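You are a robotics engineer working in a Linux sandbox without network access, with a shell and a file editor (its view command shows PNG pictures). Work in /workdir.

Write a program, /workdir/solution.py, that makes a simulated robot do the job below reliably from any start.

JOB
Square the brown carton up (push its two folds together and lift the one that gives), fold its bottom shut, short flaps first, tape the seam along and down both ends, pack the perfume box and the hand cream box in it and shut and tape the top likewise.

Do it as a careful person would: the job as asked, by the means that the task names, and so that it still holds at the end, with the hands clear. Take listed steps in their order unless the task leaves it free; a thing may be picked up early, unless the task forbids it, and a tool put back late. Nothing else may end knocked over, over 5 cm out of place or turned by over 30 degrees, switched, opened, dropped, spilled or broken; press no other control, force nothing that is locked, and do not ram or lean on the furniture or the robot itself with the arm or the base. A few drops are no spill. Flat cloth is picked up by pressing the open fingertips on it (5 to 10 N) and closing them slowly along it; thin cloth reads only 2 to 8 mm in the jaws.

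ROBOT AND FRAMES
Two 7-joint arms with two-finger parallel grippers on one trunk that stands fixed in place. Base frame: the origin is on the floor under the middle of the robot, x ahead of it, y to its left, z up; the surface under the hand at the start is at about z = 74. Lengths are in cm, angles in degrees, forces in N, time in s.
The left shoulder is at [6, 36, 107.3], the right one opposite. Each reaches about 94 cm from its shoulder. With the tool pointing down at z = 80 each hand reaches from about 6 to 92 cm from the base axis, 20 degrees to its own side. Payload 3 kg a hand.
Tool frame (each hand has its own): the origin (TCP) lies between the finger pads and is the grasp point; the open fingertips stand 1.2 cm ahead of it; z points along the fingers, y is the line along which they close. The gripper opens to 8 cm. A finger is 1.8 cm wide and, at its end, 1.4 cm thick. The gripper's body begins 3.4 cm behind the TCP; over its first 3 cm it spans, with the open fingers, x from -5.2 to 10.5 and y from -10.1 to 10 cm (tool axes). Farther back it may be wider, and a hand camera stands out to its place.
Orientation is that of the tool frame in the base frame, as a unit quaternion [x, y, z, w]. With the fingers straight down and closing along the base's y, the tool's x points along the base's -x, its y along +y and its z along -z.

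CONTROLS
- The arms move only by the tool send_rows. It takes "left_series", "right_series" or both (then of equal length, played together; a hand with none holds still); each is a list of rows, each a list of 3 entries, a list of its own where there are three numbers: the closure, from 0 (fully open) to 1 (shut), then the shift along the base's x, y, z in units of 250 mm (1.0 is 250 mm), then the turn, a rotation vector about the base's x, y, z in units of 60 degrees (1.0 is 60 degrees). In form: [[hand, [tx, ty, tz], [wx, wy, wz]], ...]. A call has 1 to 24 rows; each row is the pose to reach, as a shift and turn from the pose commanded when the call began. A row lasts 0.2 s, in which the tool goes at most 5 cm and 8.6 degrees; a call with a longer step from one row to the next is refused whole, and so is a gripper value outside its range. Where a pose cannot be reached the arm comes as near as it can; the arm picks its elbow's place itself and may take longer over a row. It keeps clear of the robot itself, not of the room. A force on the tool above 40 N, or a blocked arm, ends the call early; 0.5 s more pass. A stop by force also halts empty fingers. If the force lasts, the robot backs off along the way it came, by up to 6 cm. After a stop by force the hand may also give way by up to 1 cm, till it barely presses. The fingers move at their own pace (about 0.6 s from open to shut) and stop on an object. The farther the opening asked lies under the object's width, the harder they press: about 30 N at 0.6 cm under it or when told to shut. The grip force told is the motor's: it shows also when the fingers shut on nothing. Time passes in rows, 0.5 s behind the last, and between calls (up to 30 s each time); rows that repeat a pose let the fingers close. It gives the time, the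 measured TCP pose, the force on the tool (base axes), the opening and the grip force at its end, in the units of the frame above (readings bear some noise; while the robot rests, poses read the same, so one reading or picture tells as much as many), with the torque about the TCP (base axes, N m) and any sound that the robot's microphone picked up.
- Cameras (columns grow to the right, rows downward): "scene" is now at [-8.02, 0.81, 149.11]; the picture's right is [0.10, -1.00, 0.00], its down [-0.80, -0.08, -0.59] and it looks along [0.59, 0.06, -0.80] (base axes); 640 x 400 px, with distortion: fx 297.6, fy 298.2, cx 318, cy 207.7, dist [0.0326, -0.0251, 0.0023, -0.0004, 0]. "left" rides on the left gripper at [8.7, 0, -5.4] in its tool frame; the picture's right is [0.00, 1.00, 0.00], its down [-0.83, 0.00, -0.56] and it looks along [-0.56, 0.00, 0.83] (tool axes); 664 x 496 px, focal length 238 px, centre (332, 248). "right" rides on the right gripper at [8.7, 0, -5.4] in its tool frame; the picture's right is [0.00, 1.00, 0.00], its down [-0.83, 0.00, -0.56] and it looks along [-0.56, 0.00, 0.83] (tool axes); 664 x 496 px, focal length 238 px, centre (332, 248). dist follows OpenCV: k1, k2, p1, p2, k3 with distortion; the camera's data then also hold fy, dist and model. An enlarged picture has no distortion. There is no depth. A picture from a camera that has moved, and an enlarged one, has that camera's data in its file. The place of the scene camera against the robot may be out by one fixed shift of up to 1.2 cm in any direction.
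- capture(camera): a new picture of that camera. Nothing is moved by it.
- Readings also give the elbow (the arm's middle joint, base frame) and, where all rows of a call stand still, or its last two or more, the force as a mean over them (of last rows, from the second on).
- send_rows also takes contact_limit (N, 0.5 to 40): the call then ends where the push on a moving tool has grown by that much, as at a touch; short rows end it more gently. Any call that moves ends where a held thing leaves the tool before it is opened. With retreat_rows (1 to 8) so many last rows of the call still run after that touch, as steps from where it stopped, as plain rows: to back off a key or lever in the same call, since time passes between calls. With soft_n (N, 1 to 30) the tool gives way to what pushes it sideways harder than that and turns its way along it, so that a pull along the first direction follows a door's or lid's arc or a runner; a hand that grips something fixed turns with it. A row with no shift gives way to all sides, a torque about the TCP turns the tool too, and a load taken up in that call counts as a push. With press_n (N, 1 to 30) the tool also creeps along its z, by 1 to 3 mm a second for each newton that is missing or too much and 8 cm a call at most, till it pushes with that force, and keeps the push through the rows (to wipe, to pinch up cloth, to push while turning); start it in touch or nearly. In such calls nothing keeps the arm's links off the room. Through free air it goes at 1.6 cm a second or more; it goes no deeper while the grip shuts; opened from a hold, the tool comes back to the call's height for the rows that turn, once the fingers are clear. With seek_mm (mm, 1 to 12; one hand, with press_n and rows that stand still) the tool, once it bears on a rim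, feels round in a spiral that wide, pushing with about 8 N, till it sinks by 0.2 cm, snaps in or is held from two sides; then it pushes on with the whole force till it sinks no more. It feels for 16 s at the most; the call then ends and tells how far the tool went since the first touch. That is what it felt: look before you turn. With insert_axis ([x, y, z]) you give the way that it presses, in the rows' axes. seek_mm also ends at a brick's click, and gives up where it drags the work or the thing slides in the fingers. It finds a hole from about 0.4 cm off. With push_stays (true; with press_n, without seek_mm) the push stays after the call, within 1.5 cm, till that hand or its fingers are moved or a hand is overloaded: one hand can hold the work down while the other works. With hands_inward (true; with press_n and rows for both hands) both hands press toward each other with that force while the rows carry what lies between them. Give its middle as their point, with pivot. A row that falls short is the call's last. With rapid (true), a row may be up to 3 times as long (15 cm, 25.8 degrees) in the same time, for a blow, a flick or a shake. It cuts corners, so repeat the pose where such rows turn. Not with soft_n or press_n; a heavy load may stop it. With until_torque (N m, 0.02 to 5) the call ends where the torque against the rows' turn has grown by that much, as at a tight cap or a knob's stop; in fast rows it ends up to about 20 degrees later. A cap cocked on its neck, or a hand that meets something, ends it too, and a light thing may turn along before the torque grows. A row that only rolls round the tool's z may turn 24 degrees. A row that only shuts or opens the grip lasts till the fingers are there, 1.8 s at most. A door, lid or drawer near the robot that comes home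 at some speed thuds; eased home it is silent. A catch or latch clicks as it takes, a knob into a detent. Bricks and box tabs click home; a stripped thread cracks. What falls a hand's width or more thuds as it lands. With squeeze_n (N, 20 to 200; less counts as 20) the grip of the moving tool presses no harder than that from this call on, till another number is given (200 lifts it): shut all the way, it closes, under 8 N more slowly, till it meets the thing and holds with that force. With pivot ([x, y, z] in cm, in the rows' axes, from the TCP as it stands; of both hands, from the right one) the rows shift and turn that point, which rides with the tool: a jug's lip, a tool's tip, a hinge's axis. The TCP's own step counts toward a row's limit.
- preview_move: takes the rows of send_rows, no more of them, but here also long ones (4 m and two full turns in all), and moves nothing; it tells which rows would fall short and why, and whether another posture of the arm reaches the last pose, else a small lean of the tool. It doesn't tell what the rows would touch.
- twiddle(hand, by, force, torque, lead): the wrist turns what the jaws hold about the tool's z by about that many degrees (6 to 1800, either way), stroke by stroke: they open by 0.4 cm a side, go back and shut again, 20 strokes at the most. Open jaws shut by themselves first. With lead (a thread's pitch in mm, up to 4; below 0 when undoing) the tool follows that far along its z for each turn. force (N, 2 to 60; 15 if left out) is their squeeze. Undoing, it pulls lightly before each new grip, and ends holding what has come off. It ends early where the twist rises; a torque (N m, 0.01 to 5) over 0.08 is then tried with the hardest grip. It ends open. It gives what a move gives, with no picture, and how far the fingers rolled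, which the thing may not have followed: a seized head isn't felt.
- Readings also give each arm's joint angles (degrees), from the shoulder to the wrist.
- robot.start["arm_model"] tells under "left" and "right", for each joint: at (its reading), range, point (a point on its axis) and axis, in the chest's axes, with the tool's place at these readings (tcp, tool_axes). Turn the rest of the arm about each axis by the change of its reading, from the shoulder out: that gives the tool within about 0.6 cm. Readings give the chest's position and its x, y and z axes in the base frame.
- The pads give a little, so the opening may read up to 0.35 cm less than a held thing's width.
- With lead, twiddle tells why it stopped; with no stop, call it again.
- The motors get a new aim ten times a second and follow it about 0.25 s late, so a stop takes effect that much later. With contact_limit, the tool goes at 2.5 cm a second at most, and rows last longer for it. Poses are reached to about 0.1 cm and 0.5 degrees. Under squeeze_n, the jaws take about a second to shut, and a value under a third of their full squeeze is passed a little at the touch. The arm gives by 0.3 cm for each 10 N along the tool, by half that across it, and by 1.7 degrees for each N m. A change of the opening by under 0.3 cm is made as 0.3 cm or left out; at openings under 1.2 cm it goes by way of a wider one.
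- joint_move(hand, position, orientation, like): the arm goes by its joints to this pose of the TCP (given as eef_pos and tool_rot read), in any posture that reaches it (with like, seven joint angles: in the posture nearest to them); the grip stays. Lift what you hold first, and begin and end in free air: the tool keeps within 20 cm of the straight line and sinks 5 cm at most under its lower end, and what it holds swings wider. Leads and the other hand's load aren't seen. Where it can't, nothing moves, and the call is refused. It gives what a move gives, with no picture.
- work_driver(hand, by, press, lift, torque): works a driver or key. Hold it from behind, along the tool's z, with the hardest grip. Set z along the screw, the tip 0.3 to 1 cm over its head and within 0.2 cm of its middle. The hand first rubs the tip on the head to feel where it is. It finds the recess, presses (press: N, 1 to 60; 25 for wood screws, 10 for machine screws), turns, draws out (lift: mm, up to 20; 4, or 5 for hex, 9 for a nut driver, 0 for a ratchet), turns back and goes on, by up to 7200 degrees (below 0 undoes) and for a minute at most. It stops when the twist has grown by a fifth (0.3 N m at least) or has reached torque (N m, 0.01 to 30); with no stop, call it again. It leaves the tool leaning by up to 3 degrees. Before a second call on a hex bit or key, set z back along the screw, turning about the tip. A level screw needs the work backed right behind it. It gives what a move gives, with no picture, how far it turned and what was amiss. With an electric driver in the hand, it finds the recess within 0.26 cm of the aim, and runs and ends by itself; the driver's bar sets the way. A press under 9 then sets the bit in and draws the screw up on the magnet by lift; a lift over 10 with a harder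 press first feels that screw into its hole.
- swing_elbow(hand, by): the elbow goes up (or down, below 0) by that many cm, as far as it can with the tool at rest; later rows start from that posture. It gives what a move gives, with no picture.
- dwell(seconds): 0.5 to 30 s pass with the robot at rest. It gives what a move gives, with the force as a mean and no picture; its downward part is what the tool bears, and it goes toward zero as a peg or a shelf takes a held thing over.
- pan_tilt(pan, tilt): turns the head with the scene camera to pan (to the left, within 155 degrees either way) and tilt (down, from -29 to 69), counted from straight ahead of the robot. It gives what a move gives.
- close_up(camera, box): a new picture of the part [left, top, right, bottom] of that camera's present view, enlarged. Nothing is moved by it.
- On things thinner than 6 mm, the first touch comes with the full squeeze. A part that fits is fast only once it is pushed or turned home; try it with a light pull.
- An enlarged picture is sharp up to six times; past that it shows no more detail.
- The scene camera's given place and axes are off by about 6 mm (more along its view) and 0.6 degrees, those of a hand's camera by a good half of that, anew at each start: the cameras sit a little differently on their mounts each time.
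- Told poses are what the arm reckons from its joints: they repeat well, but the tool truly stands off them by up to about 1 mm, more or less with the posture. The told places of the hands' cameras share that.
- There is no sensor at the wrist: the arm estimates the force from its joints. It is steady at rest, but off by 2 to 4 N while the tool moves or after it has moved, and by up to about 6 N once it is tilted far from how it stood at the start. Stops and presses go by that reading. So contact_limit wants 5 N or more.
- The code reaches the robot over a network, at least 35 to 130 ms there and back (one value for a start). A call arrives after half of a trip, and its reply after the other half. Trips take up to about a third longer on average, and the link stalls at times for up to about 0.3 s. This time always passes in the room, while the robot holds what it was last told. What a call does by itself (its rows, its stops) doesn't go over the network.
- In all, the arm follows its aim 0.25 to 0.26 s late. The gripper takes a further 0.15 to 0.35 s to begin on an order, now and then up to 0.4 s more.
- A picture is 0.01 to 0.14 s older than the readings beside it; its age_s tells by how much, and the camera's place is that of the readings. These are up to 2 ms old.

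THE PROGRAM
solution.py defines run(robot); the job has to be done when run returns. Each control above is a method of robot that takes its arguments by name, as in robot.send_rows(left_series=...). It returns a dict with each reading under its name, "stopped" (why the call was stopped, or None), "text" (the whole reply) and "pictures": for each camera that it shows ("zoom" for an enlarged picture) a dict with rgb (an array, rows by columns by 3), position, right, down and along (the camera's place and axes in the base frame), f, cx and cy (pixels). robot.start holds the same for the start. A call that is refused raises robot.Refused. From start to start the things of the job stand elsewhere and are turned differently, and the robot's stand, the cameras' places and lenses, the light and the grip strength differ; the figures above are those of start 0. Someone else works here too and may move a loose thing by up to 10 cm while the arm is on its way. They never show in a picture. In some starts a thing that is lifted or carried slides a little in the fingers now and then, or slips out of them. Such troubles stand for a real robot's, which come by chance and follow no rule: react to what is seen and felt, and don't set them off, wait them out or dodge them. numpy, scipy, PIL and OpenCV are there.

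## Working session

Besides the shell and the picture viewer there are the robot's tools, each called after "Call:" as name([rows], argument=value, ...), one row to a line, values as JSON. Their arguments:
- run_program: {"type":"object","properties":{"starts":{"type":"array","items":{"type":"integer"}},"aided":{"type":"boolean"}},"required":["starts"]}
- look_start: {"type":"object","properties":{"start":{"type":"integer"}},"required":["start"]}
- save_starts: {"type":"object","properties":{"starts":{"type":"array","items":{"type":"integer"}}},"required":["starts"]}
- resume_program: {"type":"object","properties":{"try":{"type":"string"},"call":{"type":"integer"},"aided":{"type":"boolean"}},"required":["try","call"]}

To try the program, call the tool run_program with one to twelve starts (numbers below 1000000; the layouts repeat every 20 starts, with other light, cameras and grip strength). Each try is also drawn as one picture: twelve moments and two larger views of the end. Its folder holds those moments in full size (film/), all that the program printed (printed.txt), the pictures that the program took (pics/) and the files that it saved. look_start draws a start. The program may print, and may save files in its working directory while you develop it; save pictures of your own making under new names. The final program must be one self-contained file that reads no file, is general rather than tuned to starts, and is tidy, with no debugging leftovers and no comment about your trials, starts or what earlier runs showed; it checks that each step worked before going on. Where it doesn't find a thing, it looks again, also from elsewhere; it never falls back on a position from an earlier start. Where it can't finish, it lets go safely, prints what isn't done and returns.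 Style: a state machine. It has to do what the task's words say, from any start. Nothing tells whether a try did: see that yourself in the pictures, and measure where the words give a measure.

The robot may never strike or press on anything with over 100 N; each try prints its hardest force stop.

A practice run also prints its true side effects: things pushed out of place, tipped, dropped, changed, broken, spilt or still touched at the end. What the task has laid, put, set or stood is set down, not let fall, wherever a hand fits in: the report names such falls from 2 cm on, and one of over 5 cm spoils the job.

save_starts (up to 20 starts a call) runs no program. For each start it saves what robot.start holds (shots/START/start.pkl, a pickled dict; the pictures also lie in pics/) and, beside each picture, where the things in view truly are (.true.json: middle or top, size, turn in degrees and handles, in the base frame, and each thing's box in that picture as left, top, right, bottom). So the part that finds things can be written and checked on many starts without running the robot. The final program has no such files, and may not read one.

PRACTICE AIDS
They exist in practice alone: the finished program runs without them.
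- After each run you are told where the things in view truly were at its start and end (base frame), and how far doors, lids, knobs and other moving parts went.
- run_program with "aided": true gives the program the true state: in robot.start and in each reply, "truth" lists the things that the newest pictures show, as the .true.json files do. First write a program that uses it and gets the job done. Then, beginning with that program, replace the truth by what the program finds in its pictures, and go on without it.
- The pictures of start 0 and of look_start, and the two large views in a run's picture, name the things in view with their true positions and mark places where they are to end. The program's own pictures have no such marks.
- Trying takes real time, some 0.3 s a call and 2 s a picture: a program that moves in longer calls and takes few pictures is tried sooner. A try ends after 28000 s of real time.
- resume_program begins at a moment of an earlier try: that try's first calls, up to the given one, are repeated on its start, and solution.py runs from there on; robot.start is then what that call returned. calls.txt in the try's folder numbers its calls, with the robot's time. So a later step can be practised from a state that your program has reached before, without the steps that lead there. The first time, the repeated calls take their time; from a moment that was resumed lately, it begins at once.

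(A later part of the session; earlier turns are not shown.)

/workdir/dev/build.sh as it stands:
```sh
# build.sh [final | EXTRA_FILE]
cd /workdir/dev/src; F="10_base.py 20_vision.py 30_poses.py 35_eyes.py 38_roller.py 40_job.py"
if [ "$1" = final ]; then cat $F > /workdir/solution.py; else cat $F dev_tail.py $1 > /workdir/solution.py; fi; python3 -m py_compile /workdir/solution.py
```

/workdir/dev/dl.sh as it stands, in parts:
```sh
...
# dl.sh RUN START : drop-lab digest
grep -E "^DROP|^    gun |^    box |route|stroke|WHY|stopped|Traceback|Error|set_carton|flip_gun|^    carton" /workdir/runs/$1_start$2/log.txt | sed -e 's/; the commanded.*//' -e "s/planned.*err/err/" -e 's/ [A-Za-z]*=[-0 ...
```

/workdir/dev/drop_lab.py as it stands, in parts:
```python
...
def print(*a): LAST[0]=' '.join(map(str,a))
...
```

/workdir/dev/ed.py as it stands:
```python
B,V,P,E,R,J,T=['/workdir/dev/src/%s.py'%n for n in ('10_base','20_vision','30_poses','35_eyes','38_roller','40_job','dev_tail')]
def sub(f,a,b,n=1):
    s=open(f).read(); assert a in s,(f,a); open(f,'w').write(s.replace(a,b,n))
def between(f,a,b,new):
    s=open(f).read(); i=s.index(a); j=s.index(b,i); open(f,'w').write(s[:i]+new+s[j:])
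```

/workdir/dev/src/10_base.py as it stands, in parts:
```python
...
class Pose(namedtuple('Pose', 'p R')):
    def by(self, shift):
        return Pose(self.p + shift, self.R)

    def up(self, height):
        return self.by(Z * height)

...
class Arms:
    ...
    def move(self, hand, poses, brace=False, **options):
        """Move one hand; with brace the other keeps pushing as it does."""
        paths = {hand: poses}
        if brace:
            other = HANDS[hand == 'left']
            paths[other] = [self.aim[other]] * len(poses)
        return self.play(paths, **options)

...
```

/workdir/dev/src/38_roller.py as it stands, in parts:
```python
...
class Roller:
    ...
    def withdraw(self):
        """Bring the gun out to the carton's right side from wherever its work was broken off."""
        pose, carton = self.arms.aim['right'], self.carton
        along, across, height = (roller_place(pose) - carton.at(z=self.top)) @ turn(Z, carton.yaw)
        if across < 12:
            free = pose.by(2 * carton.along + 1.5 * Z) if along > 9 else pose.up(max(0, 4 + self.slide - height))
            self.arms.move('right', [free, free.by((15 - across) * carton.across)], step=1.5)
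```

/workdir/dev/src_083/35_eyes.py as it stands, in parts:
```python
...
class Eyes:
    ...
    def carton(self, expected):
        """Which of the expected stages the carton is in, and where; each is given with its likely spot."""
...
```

Call:
resume_program(try="084_start15", call=102, aided=true)

```text
start 15: the program ran to its end; ended at 768 s after 196 calls; force stops 0; side effects: none; picture: runs/085_start15/film.png
truly, at the start (base frame, cm): brown carton middle [49.0, 0.1, 74.2], turned 3.0 degrees; perfume box middle [65.0, 25.0, 76.4], turned 89.0 degrees; brown carton inside top [49.2, -4.1, 81.8], turned 3.0 degrees; hand cream box middle [53.0, 24.7, 76.2], turned 93.0 degrees; brown carton front bottom flap middle [49.4, -8.6, 74.2], turned to 0.0 degrees (shut 90.0, open 0.0); brown carton left bottom flap middle [45.9, -8.3, 74.8], turned to 0.0 degrees (shut 90.0, open 0.0); brown carton back bottom flap middle [64.4, -7.9, 75.1], turned to 0.0 degrees (shut 90.0, open 0.0); brown carton left wall middle [45.5, -0.1, 74.8], turned to 2.0 degrees (shut 90.0, open 0.0); brown carton back wall middle [64.0, 0.8, 75.1], turned to 178.0 degrees (shut 90.0, open 0.0); brown carton front top flap middle [48.6, 8.7, 74.2], turned to 0.0 degrees (shut 90.0, open 0.0); brown carton left top flap middle [45.1, 8.1, 74.8], turned to 0.0 degrees (shut 90.0, open 0.0); brown carton back top flap middle [63.6, 9.4, 75.1], turned to 0.0 degrees (shut 90.0, open 0.0); wooden tray middle [59.0, 24.8, 74.6], turned -179.0 degrees; carton leaflet middle [85.7, -20.1, 87.3], turned -97.0 degrees; red tape gun middle [44.9, -42.4, 76.9], turned -11.0 degrees
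truly, at the end (base frame, cm): brown carton middle [52.4, -1.6, 86.4], turned -155.0 degrees; perfume box middle [65.0, 25.0, 76.4], turned 89.0 degrees; brown carton inside top [55.6, -8.6, 90.6], turned -155.0 degrees; hand cream box middle [53.0, 24.7, 76.2], turned 93.0 degrees; red tape gun middle [44.3, -42.8, 76.9], turned -11.0 degrees; brown carton front bottom flap middle [54.0, -5.1, 91.2], turned to 90.5 degrees (shut 90.0, open 0.0); brown carton right bottom flap middle [49.0, -11.6, 90.6], turned to 93.4 degrees (shut 90.0, open 0.0); wooden tray middle [59.0, 24.8, 74.6], turned -179.0 degrees; brown carton right wall middle [45.6, -13.2, 86.4], turned to 90.5 degrees (shut 90.0, open 0.0); brown carton back bottom flap middle [57.4, -12.0, 91.2], turned to 90.5 degrees (shut 90.0, open 0.0); brown carton back wall middle [59.0, -15.5, 86.4], turned to 89.5 degrees (shut 90.0, open 0.0); brown carton left bottom flap middle [62.4, -5.5, 90.6], turned to 93.3 degrees (shut 90.0, open 0.0); brown carton front top flap middle [52.4, -1.6, 77.8], turned to -0.3 degrees (shut 90.0, open 0.0); brown carton left wall middle [65.9, -3.8, 86.4], turned to 90.5 degrees (shut 90.0, open 0.0); brown carton right top flap middle [45.6, -13.2, 78.2], turned to -0.0 degrees (shut 90.0, open 0.0)
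truly, parts that move: brown carton front bottom flap turns from 90 (shut) to 0 (open) degrees: 0 at the start, 0 to 90.5 on the way, 90.5 at the end; brown carton left bottom flap turns from 90 (shut) to 0 (open) degrees: 0 at the start, 0 to 155.7 on the way, 93.3 at the end; brown carton back bottom flap turns from 90 (shut) to 0 (open) degrees: 0 at the start, 0 to 90.5 on the way, 90.5 at the end; brown carton left wall turns from 90 (shut) to 0 (open) degrees: 2 at the start, 2 to 135 on the way, 90.5 at the end; brown carton back wall turns from 90 (shut) to 0 (open) degrees: 178 at the start, 45 to 178 on the way, 89.5 at the end; brown carton front top flap turns from 90 (shut) to 0 (open) degrees: 0 at the start, -1.5 to 1.5 on the way, -0.3 at the end; brown carton left top flap turns from 90 (shut) to 0 (open) degrees: 0 at the start, 0 to 0.4 on the way, 0.3 at the end; brown carton back top flap turns from 90 (shut) to 0 (open) degrees: 0 at the start, 0 to 3.1 on the way, 1.5 at the end
tape: lab abort after check_grip
tape: lab abort after start_seam
the tape on the bottom has gaps
tape: lab abort after finish_seam
the tape on the bottom has gaps
tape: lab abort after descend_near_wall
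```

```bash
cd /workdir; grep "STATE\|OUT\|LAID\|share\|   #\|touch\|carton (" runs/085_start15/log.txt | sed -E 's/ l \[.*\| r/ r/; s/elbows.*//; s/\(0\..s\)//; s/planned.*err/err/' | cut -c1-150
```

```text
STATE #102 t=216 tape 
    touch False right z 94.48 w2.20 
STATE #109 t=239 recover 
   OUT r [76.9 -15.3 113.2] e[-0.2 0.1 -0.2] F[4.6 2.6 -4.5] w2.20 g32 J[-8,73,30,24,60,111,81]
    touch True right z 76.88 w2.20 
   LAID r [40.2 -43.8 85.9] e[0.1 -0.0 -0.0] F[1.8 1.8 -0.8] w6.37 g0 J[-1,-6,-12,165,-3,21,-1]
STATE #125 t=288 inspect 
    carton ('bottom up', 92, 50) [55.3 -8.8 204.2] err(al -0.19 ac 0.10 yaw -2.3) Kbf=53 Kw=89 fbf=53 lbf=93 lw=91 rbf=94 rw=91 
STATE #129 t=290 fetch_gun 
STATE #132 t=290 take_gun 
STATE #140 t=322 tape 
    touch False right z 94.55 w2.20 
    touch True right z 111.39 w2.20 
STATE #154 t=368 recover 
   #157 send_rows ['heard: snap'] None
   OUT r [66.9 -19.9 114.0] e[0.0 0.0 -0.2] F[2.9 -0.9 -3.0] w2.20 g32 J[-22,37,24,82,65,109,55]
    touch True right z 76.85 w2.20 
   LAID r [39.7 -43.6 85.8] e[0.0 0.0 -0.0] F[0.7 0.5 -0.3] w6.37 g0 J[5,-7,-20,166,-7,21,3]
STATE #170 t=416 inspect 
    carton ('bottom up', 92, 90) [55.4 -8.7 204.2] err(al -0.35 ac 0.04 yaw -2.3) Kbf=90 Kw=89 fbf=90 lbf=93 lw=91 rbf=94 rw=91 
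STATE #174 t=419 fetch_gun 
STATE #177 t=419 check_tape 
    share 0.33 
    share 0.00 
    share 1.00 
STATE #182 t=442 take_gun 
STATE #190 t=465 tape 
    touch False right z 94.58 w2.20 
    touch True right z 111.32 w2.20 
STATE #207 t=520 recover 
   #210 send_rows ['heard: snap'] None
   OUT r [43.5 -30.8 110.0] e[-0.1 -0.0 -0.2] F[1.8 0.6 -4.4] w2.20 g31 J[-34,5,13,129,54,120,-4]
    touch True right z 76.86 w2.20 
   LAID r [39.7 -43.6 85.9] e[0.1 0.0 0.0] F[2.4 1.0 1.4] w6.33 g0 J[7,-7,-22,166,-7,20,3]
STATE #223 t=568 inspect 
    carton ('bottom up', 92, 90) [55.4 -8.8 204.2] err(al -0.24 ac 0.01 yaw -2.2) Kbf=90 Kw=89 fbf=90 lbf=93 lw=91 rbf=94 rw=91 
STATE #227 t=571 fetch_gun 
STATE #230 t=571 check_tape 
    share 0.95 
    share 0.00 
    share 1.00 
STATE #235 t=593 take_gun 
STATE #243 t=614 tape 
    touch False right z 94.55 w2.20 
    touch True right z 111.24 w2.20 
STATE #270 t=694 recover 
   #273 send_rows ['heard: snap'] None
   OUT r [34.7 -35.0 97.3] e[-0.1 -0.0 -0.0] F[3.1 0.7 -3.1] w2.20 g31 J[-41,13,13,140,39,110,-48]
    touch True right z 76.94 w2.20 
   LAID r [39.8 -43.6 85.9] e[0.0 0.0 -0.0] F[2.7 -2.3 -1.3] w6.40 g0 J[15,-7,-30,166,-11,22,6]
STATE #286 t=744 inspect 
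    carton ('bottom up', 92, 90) [55.9 -8.3 204.0] err(al -0.19 ac -0.12 yaw -0.8) Kbf=90 Kw=90 fbf=90 lbf=93 lw=90 rbf=93 rw=90 
STATE #290 t=746 fetch_gun 
STATE #293 t=746 check_tape 
    share 1.00 
    share 1.00 
    share 1.00 
STATE #298 t=768 stop 
```

```bash
cd /workdir; cat > /tmp/e.py <<'EOF'
exec(open('/workdir/dev/ed.py').read())
sub(R,"pose.up(max(0, 4 + self.slide - height))\n            self.arms.move('right', [free, free.by((15 - across) * carton.across)], step=1.5)",
"pose.up(max(0, 6.5 + self.slide - height))\n            aside = free.by(max(0, -6 - along) * carton.along + (15 - across) * carton.across)\n            self.arms.move('right', [free, aside], step=1.5)")
EOF
python3 /tmp/e.py; bash dev/build.sh
```

```text
(no output)
```

Call:
run_program(starts=[12,19,15,1], aided=true)

```text
start 12: the program ran to its end; ended at 1077 s after 443 calls; force stops 0; side effects: none; picture: runs/086_start12/film.png
truly, at the start (base frame, cm): brown carton middle [63.9, -15.5, 74.2], turned -69.0 degrees; perfume box middle [58.6, 21.3, 76.4], turned 164.0 degrees; brown carton inside top [59.9, -17.0, 81.8], turned -69.0 degrees; hand cream box middle [55.8, 9.6, 76.2], turned 169.0 degrees; wooden tray middle [57.2, 15.5, 74.6], turned -103.0 degrees; brown carton front bottom flap middle [55.8, -18.5, 74.2], turned to 0.0 degrees (shut 90.0, open 0.0); brown carton left bottom flap middle [54.9, -15.1, 74.8], turned to 0.0 degrees (shut 90.0, open 0.0); brown carton back bottom flap middle [61.1, -32.6, 75.1], turned to 0.0 degrees (shut 90.0, open 0.0); brown carton left wall middle [62.6, -12.2, 74.8], turned to 2.0 degrees (shut 90.0, open 0.0); brown carton back wall middle [69.2, -29.5, 75.1], turned to 178.0 degrees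 (shut 90.0, open 0.0); brown carton left top flap middle [70.4, -9.3, 74.8], turned to 0.0 degrees (shut 90.0, open 0.0); brown carton front top flap middle [72.0, -12.5, 74.2], turned to 0.0 degrees (shut 90.0, open 0.0); brown carton back top flap middle [77.2, -26.5, 75.1], turned to 0.0 degrees (shut 90.0, open 0.0); red tape gun middle [58.6, -55.5, 76.9], turned 8.0 degrees
truly, at the end (base frame, cm): brown carton middle [52.6, -8.0, 79.0], turned 27.0 degrees; brown carton left top flap middle [49.4, -18.4, 83.1], turned to 95.1 degrees (shut 90.0, open 0.0); brown carton back top flap middle [57.5, -18.5, 83.8], turned to 90.4 degrees (shut 90.0, open 0.0); red tape gun middle [59.4, -56.0, 76.9], turned 8.0 degrees; wooden tray middle [57.2, 15.5, 74.6], turned -103.0 degrees; brown carton left wall middle [46.0, -20.1, 79.0], turned to 92.1 degrees (shut 90.0, open 0.0); brown carton back wall middle [59.2, -21.9, 79.0], turned to 87.9 degrees (shut 90.0, open 0.0); brown carton front top flap middle [54.4, -11.4, 83.8], turned to 90.4 degrees (shut 90.0, open 0.0)
truly, parts that move: brown carton front bottom flap turns from 90 (shut) to 0 (open) degrees: 0 at the start, 0 to 90.5 on the way, 90 at the end; brown carton left bottom flap turns from 90 (shut) to 0 (open) degrees: 0 at the start, 0 to 154.3 on the way, 89.7 at the end; brown carton back bottom flap turns from 90 (shut) to 0 (open) degrees: 0 at the start, 0 to 90.4 on the way, 90 at the end; brown carton left wall turns from 90 (shut) to 0 (open) degrees: 2 at the start, 2 to 135 on the way, 92.1 at the end; brown carton back wall turns from 90 (shut) to 0 (open) degrees: 178 at the start, 45 to 178 on the way, 87.9 at the end; brown carton left top flap turns from 90 (shut) to 0 (open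) degrees: 0 at the start, 0 to 158.5 on the way, 95.1 at the end; brown carton front top flap turns from 90 (shut) to 0 (open) degrees: 0 at the start, -94.4 to 90.4 on the way, 90.4 at the end; brown carton back top flap turns from 90 (shut) to 0 (open) degrees: 0 at the start, -93.9 to 90.5 on the way, 90.4 at the end
return_gun: stopped in row 15 (right hand): the held thing left the tool; the commanded pose is now the measured one
the tape on the bottom has gaps
the tape on the bottom has gaps
the cut was not heard
Not done: tape its bottom

start 19: the program ran to its end; ended at 1174 s after 466 calls; force stops 0; side effects: parcel gun on the floor; picture: runs/086_start19/film.png
truly, at the start (base frame, cm): brown carton middle [52.6, -14.5, 74.2], turned -71.0 degrees; perfume box middle [53.5, 26.1, 76.4], turned -136.0 degrees; brown carton inside top [48.6, -15.8, 81.8], turned -71.0 degrees; hand cream box middle [62.2, 17.8, 76.2], turned -131.0 degrees; brown carton left wall middle [51.5, -11.1, 74.8], turned to 2.0 degrees (shut 90.0, open 0.0); brown carton left bottom flap middle [43.7, -13.8, 74.8], turned to 0.0 degrees (shut 90.0, open 0.0); brown carton front bottom flap middle [44.4, -17.3, 74.2], turned to 0.0 degrees (shut 90.0, open 0.0); wooden tray middle [57.8, 21.9, 74.6], turned -43.0 degrees; brown carton back wall middle [57.5, -28.6, 75.1], turned to 178.0 degrees (shut 90.0, open 0.0); brown carton back bottom flap middle [49.3, -31.5, 75.1], turned to 0.0 degrees (shut 90.0, open 0.0); brown carton left top flap middle [59.3, -8.5, 74.8], turned to 0.0 degrees (shut 90.0, open 0.0); brown carton front top flap middle [60.8, -11.6, 74.2], turned to 0.0 degrees (shut 90.0, open 0.0); brown carton back top flap middle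 [65.7, -25.8, 75.1], turned to 0.0 degrees (shut 90.0, open 0.0)
truly, at the end (base frame, cm): brown carton middle [51.5, -6.3, 86.4], turned -157.0 degrees; perfume box middle [53.5, 26.1, 76.4], turned -136.0 degrees; brown carton inside top [54.5, -13.4, 90.6], turned -157.0 degrees; hand cream box middle [62.2, 17.8, 76.2], turned -131.0 degrees; brown carton back bottom flap middle [56.8, -17.4, 93.5], turned to 52.8 degrees (shut 90.0, open 0.0); brown carton right bottom flap middle [47.9, -16.0, 90.6], turned to 93.3 degrees (shut 90.0, open 0.0); brown carton right wall middle [44.4, -17.6, 86.4], turned to 92.2 degrees (shut 90.0, open 0.0); brown carton back wall middle [58.0, -20.3, 86.4], turned to 87.8 degrees (shut 90.0, open 0.0); wooden tray middle [57.8, 21.9, 74.6], turned -43.0 degrees; brown carton front bottom flap middle [52.7, -9.1, 93.5], turned to 53.0 degrees (shut 90.0, open 0.0); brown carton right top flap middle [44.4, -17.6, 78.2], turned to -0.0 degrees (shut 90.0, open 0.0); brown carton left bottom flap middle [61.6, -10.6, 90.6], turned to 92.6 degrees (shut 90.0, open 0.0); brown carton back top flap middle [58.0, -20.2, 77.8], turned to 0.1 degrees (shut 90.0, open 0.0)
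truly, parts that move: brown carton left wall turns from 90 (shut) to 0 (open) degrees: 2 at the start, 2 to 134.9 on the way, 92.2 at the end; brown carton left bottom flap turns from 90 (shut) to 0 (open) degrees: 0 at the start, 0 to 154.7 on the way, 92.6 at the end; brown carton front bottom flap turns from 90 (shut) to 0 (open) degrees: 0 at the start, 0 to 90.4 on the way, 53 at the end; brown carton back wall turns from 90 (shut) to 0 (open) degrees: 178 at the start, 45.1 to 178 on the way, 87.8 at the end; brown carton back bottom flap turns from 90 (shut) to 0 (open) degrees: 0 at the start, 0 to 90.4 on the way, 52.8 at the end; brown carton left top flap turns from 90 (shut) to 0 (open) degrees: 0 at the start, 0 to 0 on the way, 0 at the end; brown carton front top flap turns from 90 (shut) to 0 (open) degrees: 0 at the start, 0 to 1.5 on the way, 1.5 at the end; brown carton back top flap turns from 90 (shut) to 0 (open) degrees: 0 at the start, 0 to 1.2 on the way, 0.1 at the end
tape: the tape gun has slid in the fingers
recover: stopped in row 21 (right hand): the held thing left the tool; the commanded pose is now the measured one
fetch_gun: the right hand did not reach its pose
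fetch_gun: the right hand did not reach its pose
fetch_gun: the right hand did not reach its pose
fetch_gun: the right hand did not reach its pose
Not done: shut its bottom, tape its bottom, pack the perfume box, pack the hand cream box, shut its top, tape its top, put the tape gun back

start 15: the program ran to its end; ended at 764 s after 319 calls; force stops 0; side effects: none; picture: runs/086_start15/film.png
truly, at the start (base frame, cm): brown carton middle [49.0, 0.1, 74.2], turned 3.0 degrees; perfume box middle [65.0, 25.0, 76.4], turned 89.0 degrees; brown carton inside top [49.2, -4.1, 81.8], turned 3.0 degrees; hand cream box middle [53.0, 24.7, 76.2], turned 93.0 degrees; brown carton front bottom flap middle [49.4, -8.6, 74.2], turned to 0.0 degrees (shut 90.0, open 0.0); brown carton left bottom flap middle [45.9, -8.3, 74.8], turned to 0.0 degrees (shut 90.0, open 0.0); brown carton back bottom flap middle [64.4, -7.9, 75.1], turned to 0.0 degrees (shut 90.0, open 0.0); brown carton left wall middle [45.5, -0.1, 74.8], turned to 2.0 degrees (shut 90.0, open 0.0); brown carton back wall middle [64.0, 0.8, 75.1], turned to 178.0 degrees (shut 90.0, open 0.0); brown carton front top flap middle [48.6, 8.7, 74.2], turned to 0.0 degrees (shut 90.0, open 0.0); brown carton left top flap middle [45.1, 8.1, 74.8], turned to 0.0 degrees (shut 90.0, open 0.0); brown carton back top flap middle [63.6, 9.4, 75.1], turned to 0.0 degrees (shut 90.0, open 0.0); wooden tray middle [59.0, 24.8, 74.6], turned -179.0 degrees; carton leaflet middle [85.7, -20.1, 87.3], turned -97.0 degrees; red tape gun middle [44.9, -42.4, 76.9], turned -11.0 degrees
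truly, at the end (base frame, cm): brown carton middle [52.8, -1.8, 79.0], turned 25.0 degrees; red tape gun middle [44.5, -42.7, 76.9], turned -12.0 degrees; wooden tray middle [59.0, 24.8, 74.6], turned -179.0 degrees; brown carton left top flap middle [49.2, -12.2, 83.2], turned to 93.4 degrees (shut 90.0, open 0.0); brown carton front top flap middle [54.5, -5.3, 83.8], turned to 90.3 degrees (shut 90.0, open 0.0); brown carton back top flap middle [57.2, -12.5, 83.8], turned to 90.4 degrees (shut 90.0, open 0.0); brown carton left wall middle [45.7, -13.7, 79.0], turned to 92.1 degrees (shut 90.0, open 0.0); brown carton back wall middle [58.9, -16.0, 79.0], turned to 87.9 degrees (shut 90.0, open 0.0); brown carton right top flap middle [62.5, -5.6, 83.3], turned to 91.1 degrees (shut 90.0, open 0.0)
truly, parts that move: brown carton front bottom flap turns from 90 (shut) to 0 (open) degrees: 0 at the start, 0 to 90.4 on the way, 90 at the end; brown carton left bottom flap turns from 90 (shut) to 0 (open) degrees: 0 at the start, 0 to 155.6 on the way, 90.3 at the end; brown carton back bottom flap turns from 90 (shut) to 0 (open) degrees: 0 at the start, 0 to 90.4 on the way, 90 at the end; brown carton left wall turns from 90 (shut) to 0 (open) degrees: 2 at the start, 2 to 135 on the way, 92.1 at the end; brown carton back wall turns from 90 (shut) to 0 (open) degrees: 178 at the start, 45 to 178 on the way, 87.9 at the end; brown carton front top flap turns from 90 (shut) to 0 (open) degrees: 0 at the start, -94.6 to 90.4 on the way, 90.3 at the end; brown carton left top flap turns from 90 (shut) to 0 (open) degrees: 0 at the start, 0 to 155.8 on the way, 93.4 at the end; brown carton back top flap turns from 90 (shut) to 0 (open) degrees: 0 at the start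, -93.6 to 90.4 on the way, 90.4 at the end
The carton is packed and taped.

start 1: the program ran to its end; ended at 833 s after 357 calls; force stops 0; side effects: none; picture: runs/086_start1/film.png
truly, at the start (base frame, cm): brown carton middle [70.1, -10.1, 74.2], turned -70.0 degrees; perfume box middle [77.6, 17.5, 76.4], turned 36.0 degrees; brown carton inside top [66.1, -11.5, 81.8], turned -70.0 degrees; hand cream box middle [70.1, 26.9, 76.2], turned 41.0 degrees; brown carton back bottom flap middle [67.0, -27.1, 75.1], turned to 0.0 degrees (shut 90.0, open 0.0); brown carton back wall middle [75.1, -24.2, 75.1], turned to 178.0 degrees (shut 90.0, open 0.0); brown carton front bottom flap middle [62.0, -13.0, 74.2], turned to 0.0 degrees (shut 90.0, open 0.0); brown carton left bottom flap middle [61.1, -9.6, 74.8], turned to 0.0 degrees (shut 90.0, open 0.0); brown carton left wall middle [68.9, -6.8, 74.8], turned to 2.0 degrees (shut 90.0, open 0.0); wooden tray middle [73.9, 22.2, 74.6], turned 129.0 degrees; red tape gun middle [72.1, -49.7, 76.9], turned -13.0 degrees; brown carton back top flap middle [83.2, -21.3, 75.1], turned to 0.0 degrees (shut 90.0, open 0.0); brown carton front top flap middle [78.2, -7.2, 74.2], turned to 0.0 degrees (shut 90.0, open 0.0); brown carton left top flap middle [76.7, -4.0, 74.8], turned to 0.0 degrees (shut 90.0, open 0.0)
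truly, at the end (base frame, cm): brown carton middle [56.1, -8.0, 79.0], turned 19.0 degrees; brown carton left top flap middle [51.7, -17.6, 83.2], turned to 93.5 degrees (shut 90.0, open 0.0); brown carton back top flap middle [60.1, -18.9, 83.8], turned to 90.4 degrees (shut 90.0, open 0.0); brown carton left wall middle [48.1, -18.9, 79.0], turned to 89.0 degrees (shut 90.0, open 0.0); brown carton back wall middle [61.3, -22.5, 79.0], turned to 91.0 degrees (shut 90.0, open 0.0); brown carton front top flap middle [57.3, -11.7, 83.8], turned to 90.5 degrees (shut 90.0, open 0.0); red tape gun middle [72.3, -49.8, 76.9], turned -13.0 degrees
truly, parts that move: brown carton back bottom flap turns from 90 (shut) to 0 (open) degrees: 0 at the start, 0 to 90.5 on the way, 90 at the end; brown carton back wall turns from 90 (shut) to 0 (open) degrees: 178 at the start, 45 to 178 on the way, 91 at the end; brown carton front bottom flap turns from 90 (shut) to 0 (open) degrees: 0 at the start, 0 to 90.5 on the way, 90 at the end; brown carton left bottom flap turns from 90 (shut) to 0 (open) degrees: 0 at the start, 0 to 154.5 on the way, 89.7 at the end; brown carton left wall turns from 90 (shut) to 0 (open) degrees: 2 at the start, 2 to 135 on the way, 89 at the end; brown carton back top flap turns from 90 (shut) to 0 (open) degrees: 0 at the start, -94.3 to 90.4 on the way, 90.4 at the end; brown carton front top flap turns from 90 (shut) to 0 (open) degrees: 0 at the start, -93.7 to 90.5 on the way, 90.5 at the end; brown carton left top flap turns from 90 (shut) to 0 (open) degrees: 0 at the start, 0 to 155.9 on the way, 93.5 at the end
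return_gun: the right hand did not reach its pose
recover: the right hand did not reach its pose
recover: the right hand did not reach its pose
return_gun: the right hand did not reach its pose
recover: the right hand did not reach its pose
recover: the right hand did not reach its pose
The carton is packed and taped.
```

```bash
cd /workdir; bash dev/sum.sh 086; grep -h MARGIN runs/086*/log.txt | cut -c1-70 | tr '\n' ';'; echo; echo == 1; grep -A30 -m1 "return_gun elb" runs/086_start1/log.txt | grep "STATE\|TROUBLE\|touch" | sed -E 's/ l \[.*\| r/ r/' | cut -c1-200;  grep "TROUBLE" runs/086_start1/log.txt | sed -E 's/ l \[.*\| r/ r/' | cut -c1-200; echo == 19; grep "STATE\|TROUBLE\|touch\|    gun\|stroke\|route\|   #" runs/086_start19/log.txt | sed -n '14,60p' | sed -E 's/ l \[.*\| r/ r/; s/ h \[.*//' | cut -c1-170
```

```text
086_start1 ppQUslgCgTr!!V!FFceboPkPkslgTr!!V!FFc. grip ['37'] shares 1.00 1.00 1.00 0.22 0.23 1.00 1.00 1.00 maxerr [0.77, 0.47, 2.9] elbow 38
086_start12 ppQUslgTr!FFcgTrcgTrceboPkPkslgTrc. grip ['20'] shares 1.00 1.00 0.52 1.00 1.00 0.52 1.00 1.00 0.48 0.25 0.24 1.00 1.00 1.00 maxerr [0.28, 0.52, 4.6] elbow 37
        #129 send_rows [] stopped in row 15 (right hand): the held thing left the tool; the commanded pose is now the measured one
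086_start15 pppQUslgTrceboPkPkslgTrc. grip ['31'] shares 1.00 1.00 1.00 0.17 0.18 1.00 1.00 1.00 maxerr [0.36, 0.39, 2.2] elbow 52
086_start19 ppQUslgT!!F!FFFFF!FFFFFFF!FFFFFFF!FX. grip ['39'] shares  maxerr [0.38, 0.23, 3.3] elbow 42
        #107 send_rows [] stopped in row 21 (right hand): the held thing left the tool; the commanded pose is now the measured one
        #108 send_rows ['heard: thud, thud'] None
    MARGIN #13 True 0.39 0.09 0.08 slack 1.0;    MARGIN #21 True 0.39 0.08 0.04 slack 1.7;    MARGIN #118 False 1.00 0.06 0.00 slack 1.0;    MARGIN #118 False 1.00 0.00 0.00 slack 1.0;    MARGIN #118 False 0.94 0.01 0.01 slack 1.0;    MARGIN #121 False 1.00 0.00 0.00 slack 1.0;    MARGIN #124 True 0.45 0.06 0.01 slack 1.0;    MARGIN #136 False 1.00 0.01 0.04 slack 1.0;    MARGIN #136 False 1.00 0.01 0.00 slack 1.0;    MARGIN #136 False 1.00 0.00 0.00 slack 1.0;    MARGIN #136 False 0.93 0.00 0.02 slack 1.0;    MARGIN #139 False 1.00 0.00 0.00 slack 1.0;    MARGIN #142 True 0.44 0.05 0.03 slack 1.0;    MARGIN #153 False 0.98 0.02 0.05 slack 1.0;    MARGIN #153 False 1.00 0.01 0.00 slack 1.0;    MARGIN #153 False 1.00 0.00 0.00 slack 1.0;    MARGIN #153 False 0.93 0.00 0.01 slack 1.0;    MARGIN #156 False 1.00 0.01 0.00 slack 1.0;    MARGIN #159 True 0.45 0.05 0.04 slack 1.0;    MARGIN #170 False 1.00 0.01 0.00 slack 1.0;    MARGIN #170 False 1.00 0.00 0.00 slack 1.0;    MARGIN #170 False 0.93 0.00 0.01 slack 1.0;    MARGIN #173 False 1.00 0.00 0.00 slack 1.0;    MARGIN #176 True 0.46 0.06 0.04 slack 1.0;    MARGIN #187 False 0.98 0.03 0.04 slack 1.0;    MARGIN #187 False 1.00 0.01 0.00 slack 1.0;    MARGIN #187 False 1.00 0.00 0.00 slack 1.0;    MARGIN #190 False 1.00 0.00 0.00 slack 1.0;    MARGIN #193 True 0.44 0.05 0.05 slack 1.0;    MARGIN #204 False 0.99 0.01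 0.05 slack 1.0;    MARGIN #204 False 1.00 0.01 0.00 slack 1.0;    MARGIN #204 False 1.00 0.00 0.00 slack 1.0;    MARGIN #207 False 1.00 0.01 0.00 slack 1.0;    MARGIN #210 True 0.45 0.05 0.01 slack 1.0;    MARGIN #222 False 0.95 0.13 0.00 slack 1.0;    MARGIN #222 False 1.00 0.01 0.00 slack 1.0;    MARGIN #222 False 1.00 0.00 0.00 slack 1.0;    MARGIN #225 False 1.00 0.01 0.00 slack 1.0;    MARGIN #228 True 0.45 0.06 0.01 slack 1.0;    MARGIN #239 False 1.00 0.01 0.00 slack 1.0;    MARGIN #239 False 1.00 0.00 0.00 slack 1.0;    MARGIN #239 False 0.94 0.01 0.03 slack 1.0;    MARGIN #242 False 1.00 0.00 0.00 slack 1.0;    MARGIN #245 True 0.45 0.05 0.02 slack 1.0;    MARGIN #256 False 1.00 0.01 0.00 slack 1.0;    MARGIN #256 False 1.00 0.00 0.00 slack 1.0;    MARGIN #256 False 0.94 0.00 0.00 slack 1.0;    MARGIN #259 False 1.00 0.00 0.00 slack 1.0;    MARGIN #262 True 0.44 0.05 0.06 slack 1.0;    MARGIN #273 False 1.00 0.00 0.04 slack 1.0;    MARGIN #273 False 1.00 0.01 0.00 slack 1.0;    MARGIN #273 False 1.00 0.00 0.00 slack 1.0;    MARGIN #276 False 1.00 0.00 0.00 slack 1.0;    MARGIN #279 True 0.44 0.05 0.03 slack 1.0;    MARGIN #290 False 0.97 0.03 0.03 slack 1.0;    MARGIN #290 False 1.00 0.01 0.00 slack 1.0;    MARGIN #290 False 1.00 0.00 0.00 slack 1.0;    MARGIN #290 False 0.94 0.00 0.01 slack 1.0;    MARGIN #293 False 1.00 0.00 0.00 slack 1.0;    MARGIN #296 True 0.46 0.04 0.05 slack 1.0;    MARGIN #307 False 1.00 0.01 0.00 slack 1.0;    MARGIN #307 False 1.00 0.00 0.00 slack 1.0;    MARGIN #310 False 1.00 0.00 0.00 slack 1.0;    MARGIN #313 True 0.45 0.04 0.02 slack 1.0;    MARGIN #324 False 1.00 0.01 0.00 slack 1.0;    MARGIN #324 False 1.00 0.00 0.00 slack 1.0;    MARGIN #327 False 1.00 0.00 0.00 slack 1.0;    MARGIN #330 True 0.44 0.04 0.05 slack 1.0;    MARGIN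 #342 False 1.00 0.01 0.00 slack 1.0;    MARGIN #342 False 1.00 0.00 0.00 slack 1.0;    MARGIN #342 False 0.94 0.00 0.02 slack 1.0;    MARGIN #345 False 1.00 0.00 0.00 slack 1.0;    MARGIN #348 True 0.44 0.05 0.02 slack 1.0;    MARGIN #359 False 0.99 0.01 0.05 slack 1.0;    MARGIN #359 False 1.00 0.01 0.00 slack 1.0;    MARGIN #359 False 0.93 0.00 0.01 slack 1.0;    MARGIN #362 False 1.00 0.00 0.00 slack 1.0;    MARGIN #365 True 0.48 0.05 0.03 slack 1.0;    MARGIN #376 False 0.97 0.03 0.04 slack 1.0;    MARGIN #376 False 1.00 0.01 0.00 slack 1.0;    MARGIN #376 False 1.00 0.00 0.00 slack 1.0;    MARGIN #376 False 0.94 0.00 0.02 slack 1.0;    MARGIN #379 False 1.00 0.00 0.00 slack 1.0;    MARGIN #382 True 0.45 0.04 0.05 slack 1.0;    MARGIN #393 False 1.00 0.01 0.00 slack 1.0;    MARGIN #393 False 1.00 0.00 0.00 slack 1.0;    MARGIN #393 False 0.93 0.00 0.01 slack 1.0;    MARGIN #396 False 1.00 0.00 0.00 slack 1.0;    MARGIN #399 True 0.45 0.06 0.05 slack 1.0;    MARGIN #410 False 1.00 0.00 0.00 slack 1.0;    MARGIN #413 False 1.00 0.00 0.00 slack 1.0;    MARGIN #416 True 0.45 0.05 0.05 slack 1.0;    MARGIN #427 False 1.00 0.01 0.00 slack 1.0;    MARGIN #427 False 1.00 0.00 0.00 slack 1.0;    MARGIN #430 False 1.00 0.00 0.00 slack 1.0;    MARGIN #433 True 0.47 0.06 0.02 slack 1.0;    MARGIN #444 False 1.00 0.01 0.00 slack 1.0;    MARGIN #444 False 1.00 0.00 0.00 slack 1.0;    MARGIN #447 False 1.00 0.00 0.00 slack 1.0;    MARGIN #450 True 0.45 0.04 0.04 slack 1.0;
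== 1
STATE #132 t=303 return_gun elbows 31 -47
   TROUBLE r [68.8 -50.9 92.9] e[0.0 0.0 0.0] F[3.0 -1.6 -1.8] w2.20 g37 J[-24,74,9,24,19,126,37]
STATE #134 t=309 recover elbows 22 -54
   TROUBLE r [68.7 -50.9 93.0] e[0.0 0.0 0.0] F[2.2 -1.3 -2.8] w2.20 g37 J[-25,72,13,27,14,126,35]
STATE #138 t=320 recover elbows 34 -53
STATE #142 t=330 put_down elbows 34 -54
    touch True right z 89.82 w2.20 (0.0s)
   TROUBLE r [68.8 -50.9 92.9] e[0.0 0.0 0.0] F[3.0 -1.6 -1.8] w2.20 g37 J[-24,74,9,24,19,126,37]
   TROUBLE r [68.7 -50.9 93.0] e[0.0 0.0 0.0] F[2.2 -1.3 -2.8] w2.20 g37 J[-25,72,13,27,14,126,35]
   TROUBLE r [68.8 -51.0 89.8] e[-0.1 0.1 0.0] F[3.1 -0.3 2.2] w6.38 g0 J[-30,72,25,34,4,119,37]
   TROUBLE r [68.1 -50.8 93.2] e[0.0 0.0 0.0] F[2.3 -0.6 -2.6] w2.20 g37 J[-24,73,12,24,12,128,32]
   TROUBLE r [68.2 -50.8 93.2] e[0.0 0.0 0.0] F[2.9 0.4 -1.3] w2.20 g37 J[-24,72,14,26,10,127,32]
   TROUBLE r [68.2 -50.8 90.3] e[-0.0 -0.0 0.0] F[3.3 -0.8 0.2] w6.42 g0 J[-26,69,15,36,9,120,30]
== 19
STATE #84 t=172 take_gun elbows 42 -35
    gun 0 [50.7 -52.9 347.0] TRUE [50.8, -52.8, 76.9] yaw -13.0 tilt 0
STATE #92 t=195 tape elbows 31 -51
    touch True right z 102.53 w2.21 (0.0s)
   TROUBLE r [70.2 -6.2 102.5] e[0.0 0.0 0.0] F[1.7 1.0 0.3] w2.21 g39 J[-7,53,23,71,65,96,55]
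STATE #99 t=212 recover elbows 31 -37
   #107 send_rows [] stopped in row 21 (right hand): the held thing left the tool; the commanded pose is now the measured one
   TROUBLE r [37.8 -51.6 85.5] e[0.0 0.0 0.0] F[-0.4 0.4 1.4] w0.00 g30 J[29,29,-53,132,-164,-33,84]
STATE #107 t=244 recover elbows 29 -47
   #108 send_rows ['heard: thud, thud'] None
STATE #111 t=252 inspect elbows 31 -32
STATE #115 t=255 fetch_gun elbows 31 -32
    gun 45 [81.8 -53.9 257.2] TRUE None (21.0s)
    stroke right 4 cam -115..-115 lean -0 (0.2s)
   TROUBLE r [81.2 -57.3 106.0] e[0.0 0.0 0.0] F[1.1 1.2 1.7] w0.00 g30 J[-17,59,4,29,-2,92,-80]
STATE #125 t=285 recover elbows 31 -45
STATE #129 t=293 inspect elbows 31 -45
STATE #133 t=295 fetch_gun elbows 31 -31
    gun 135 [80.3 -53.7 259.8] TRUE None (20.0s)
    stroke right 4 cam -130..-130 lean -0 (0.2s)
STATE #146 t=335 inspect elbows 31 -45
STATE #150 t=340 fetch_gun elbows 31 -40
    gun 45 [82.8 -54.1 261.5] TRUE None (17.8s)
    stroke right 4 cam -130..-130 lean 12 (0.2s)
STATE #163 t=378 inspect elbows 31 -46
STATE #167 t=383 fetch_gun elbows 31 -42
    gun 45 [82.8 -54.1 261.0] TRUE None (21.2s)
    stroke right 4 cam -130..-130 lean 12 (0.2s)
STATE #180 t=425 inspect elbows 31 -46
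STATE #184 t=431 fetch_gun elbows 31 -42
    gun 45 [83.2 -54.1 262.8] TRUE None (22.6s)
    stroke right 4 cam -130..-130 lean 12 (0.2s)
STATE #197 t=475 inspect elbows 31 -47
STATE #201 t=480 fetch_gun elbows 31 -42
    gun 45 [81.7 -54.0 256.2] TRUE None (21.8s)
    stroke right 4 cam -115..-115 lean -0 (0.2s)
   TROUBLE r [81.1 -57.5 106.0] e[0.0 0.0 0.0] F[1.6 -0.6 2.7] w0.00 g30 J[-17,60,4,27,-3,93,-80]
STATE #211 t=511 recover elbows 31 -45
STATE #215 t=517 inspect elbows 32 -45
STATE #219 t=519 fetch_gun elbows 32 -31
    gun 45 [82.3 -54.0 259.5] TRUE None (22.5s)
    stroke right 4 cam -130..-130 lean 12 (0.2s)
STATE #232 t=562 inspect elbows 32 -46
STATE #236 t=568 fetch_gun elbows 32 -42
    gun 45 [82.4 -54.1 260.0] TRUE None (19.8s)
    stroke right 4 cam -130..-130 lean 12 (0.2s)
STATE #249 t=608 inspect elbows 32 -46
```

View /workdir/runs/086_start19/film.png

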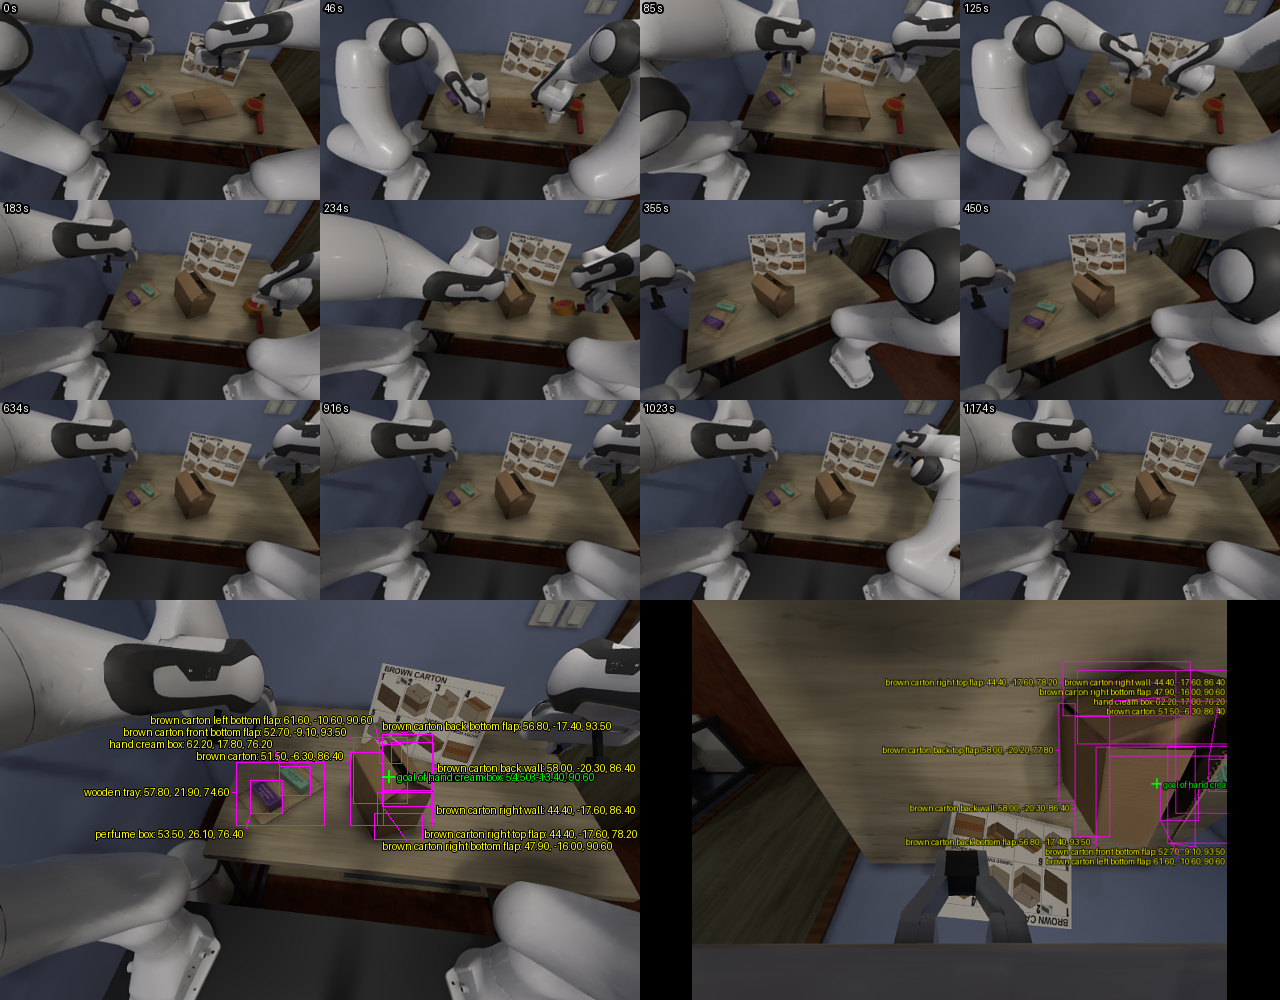

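```bash
cd /workdir; ls runs/086_start19/film/ | tr '\n' ' '; sed -n '88,109p' runs/086_start19/calls.txt | tr '\n' ';'; python3 - <<'EOF'
from PIL import Image
import glob
fs=sorted(glob.glob('/workdir/runs/086_start19/film/*'))
f=[x for x in fs if '234' in x or '05' in x.split('/')[-1][:3]]
print(f)
im=Image.open(f[0]); print(im.size); im.crop((300,60,640,300)).resize((850,600),Image.LANCZOS).save('/workdir/dev/a.png')
EOF
```

```text
00_0s.png 01_46s.png 02_85s.png 03_125s.png 04_183s.png 05_234s.png 06_355s.png 07_450s.png 08_634s.png 09_916s.png 10_1023s.png 11_1174s.png 88 182.9 s send_rows;89 183.0 s capture;90 187.7 s send_rows;91 190.4 s send_rows;92 195.2 s send_rows;93 198.9 s send_rows;94 202.4 s send_rows;95 204.8 s send_rows;96 207.1 s send_rows;97 208.9 s send_rows;98 210.6 s send_rows;99 211.8 s send_rows;100 213.9 s send_rows;101 215.9 s send_rows;102 221.3 s send_rows;103 222.6 s send_rows;104 226.1 s send_rows;105 233.8 s send_rows;106 239.6 s send_rows;107 244.2 s send_rows;108 245.1 s send_rows;109 245.8 s send_rows;['/workdir/runs/086_start19/film/05_234s.png']
(640, 400)
```

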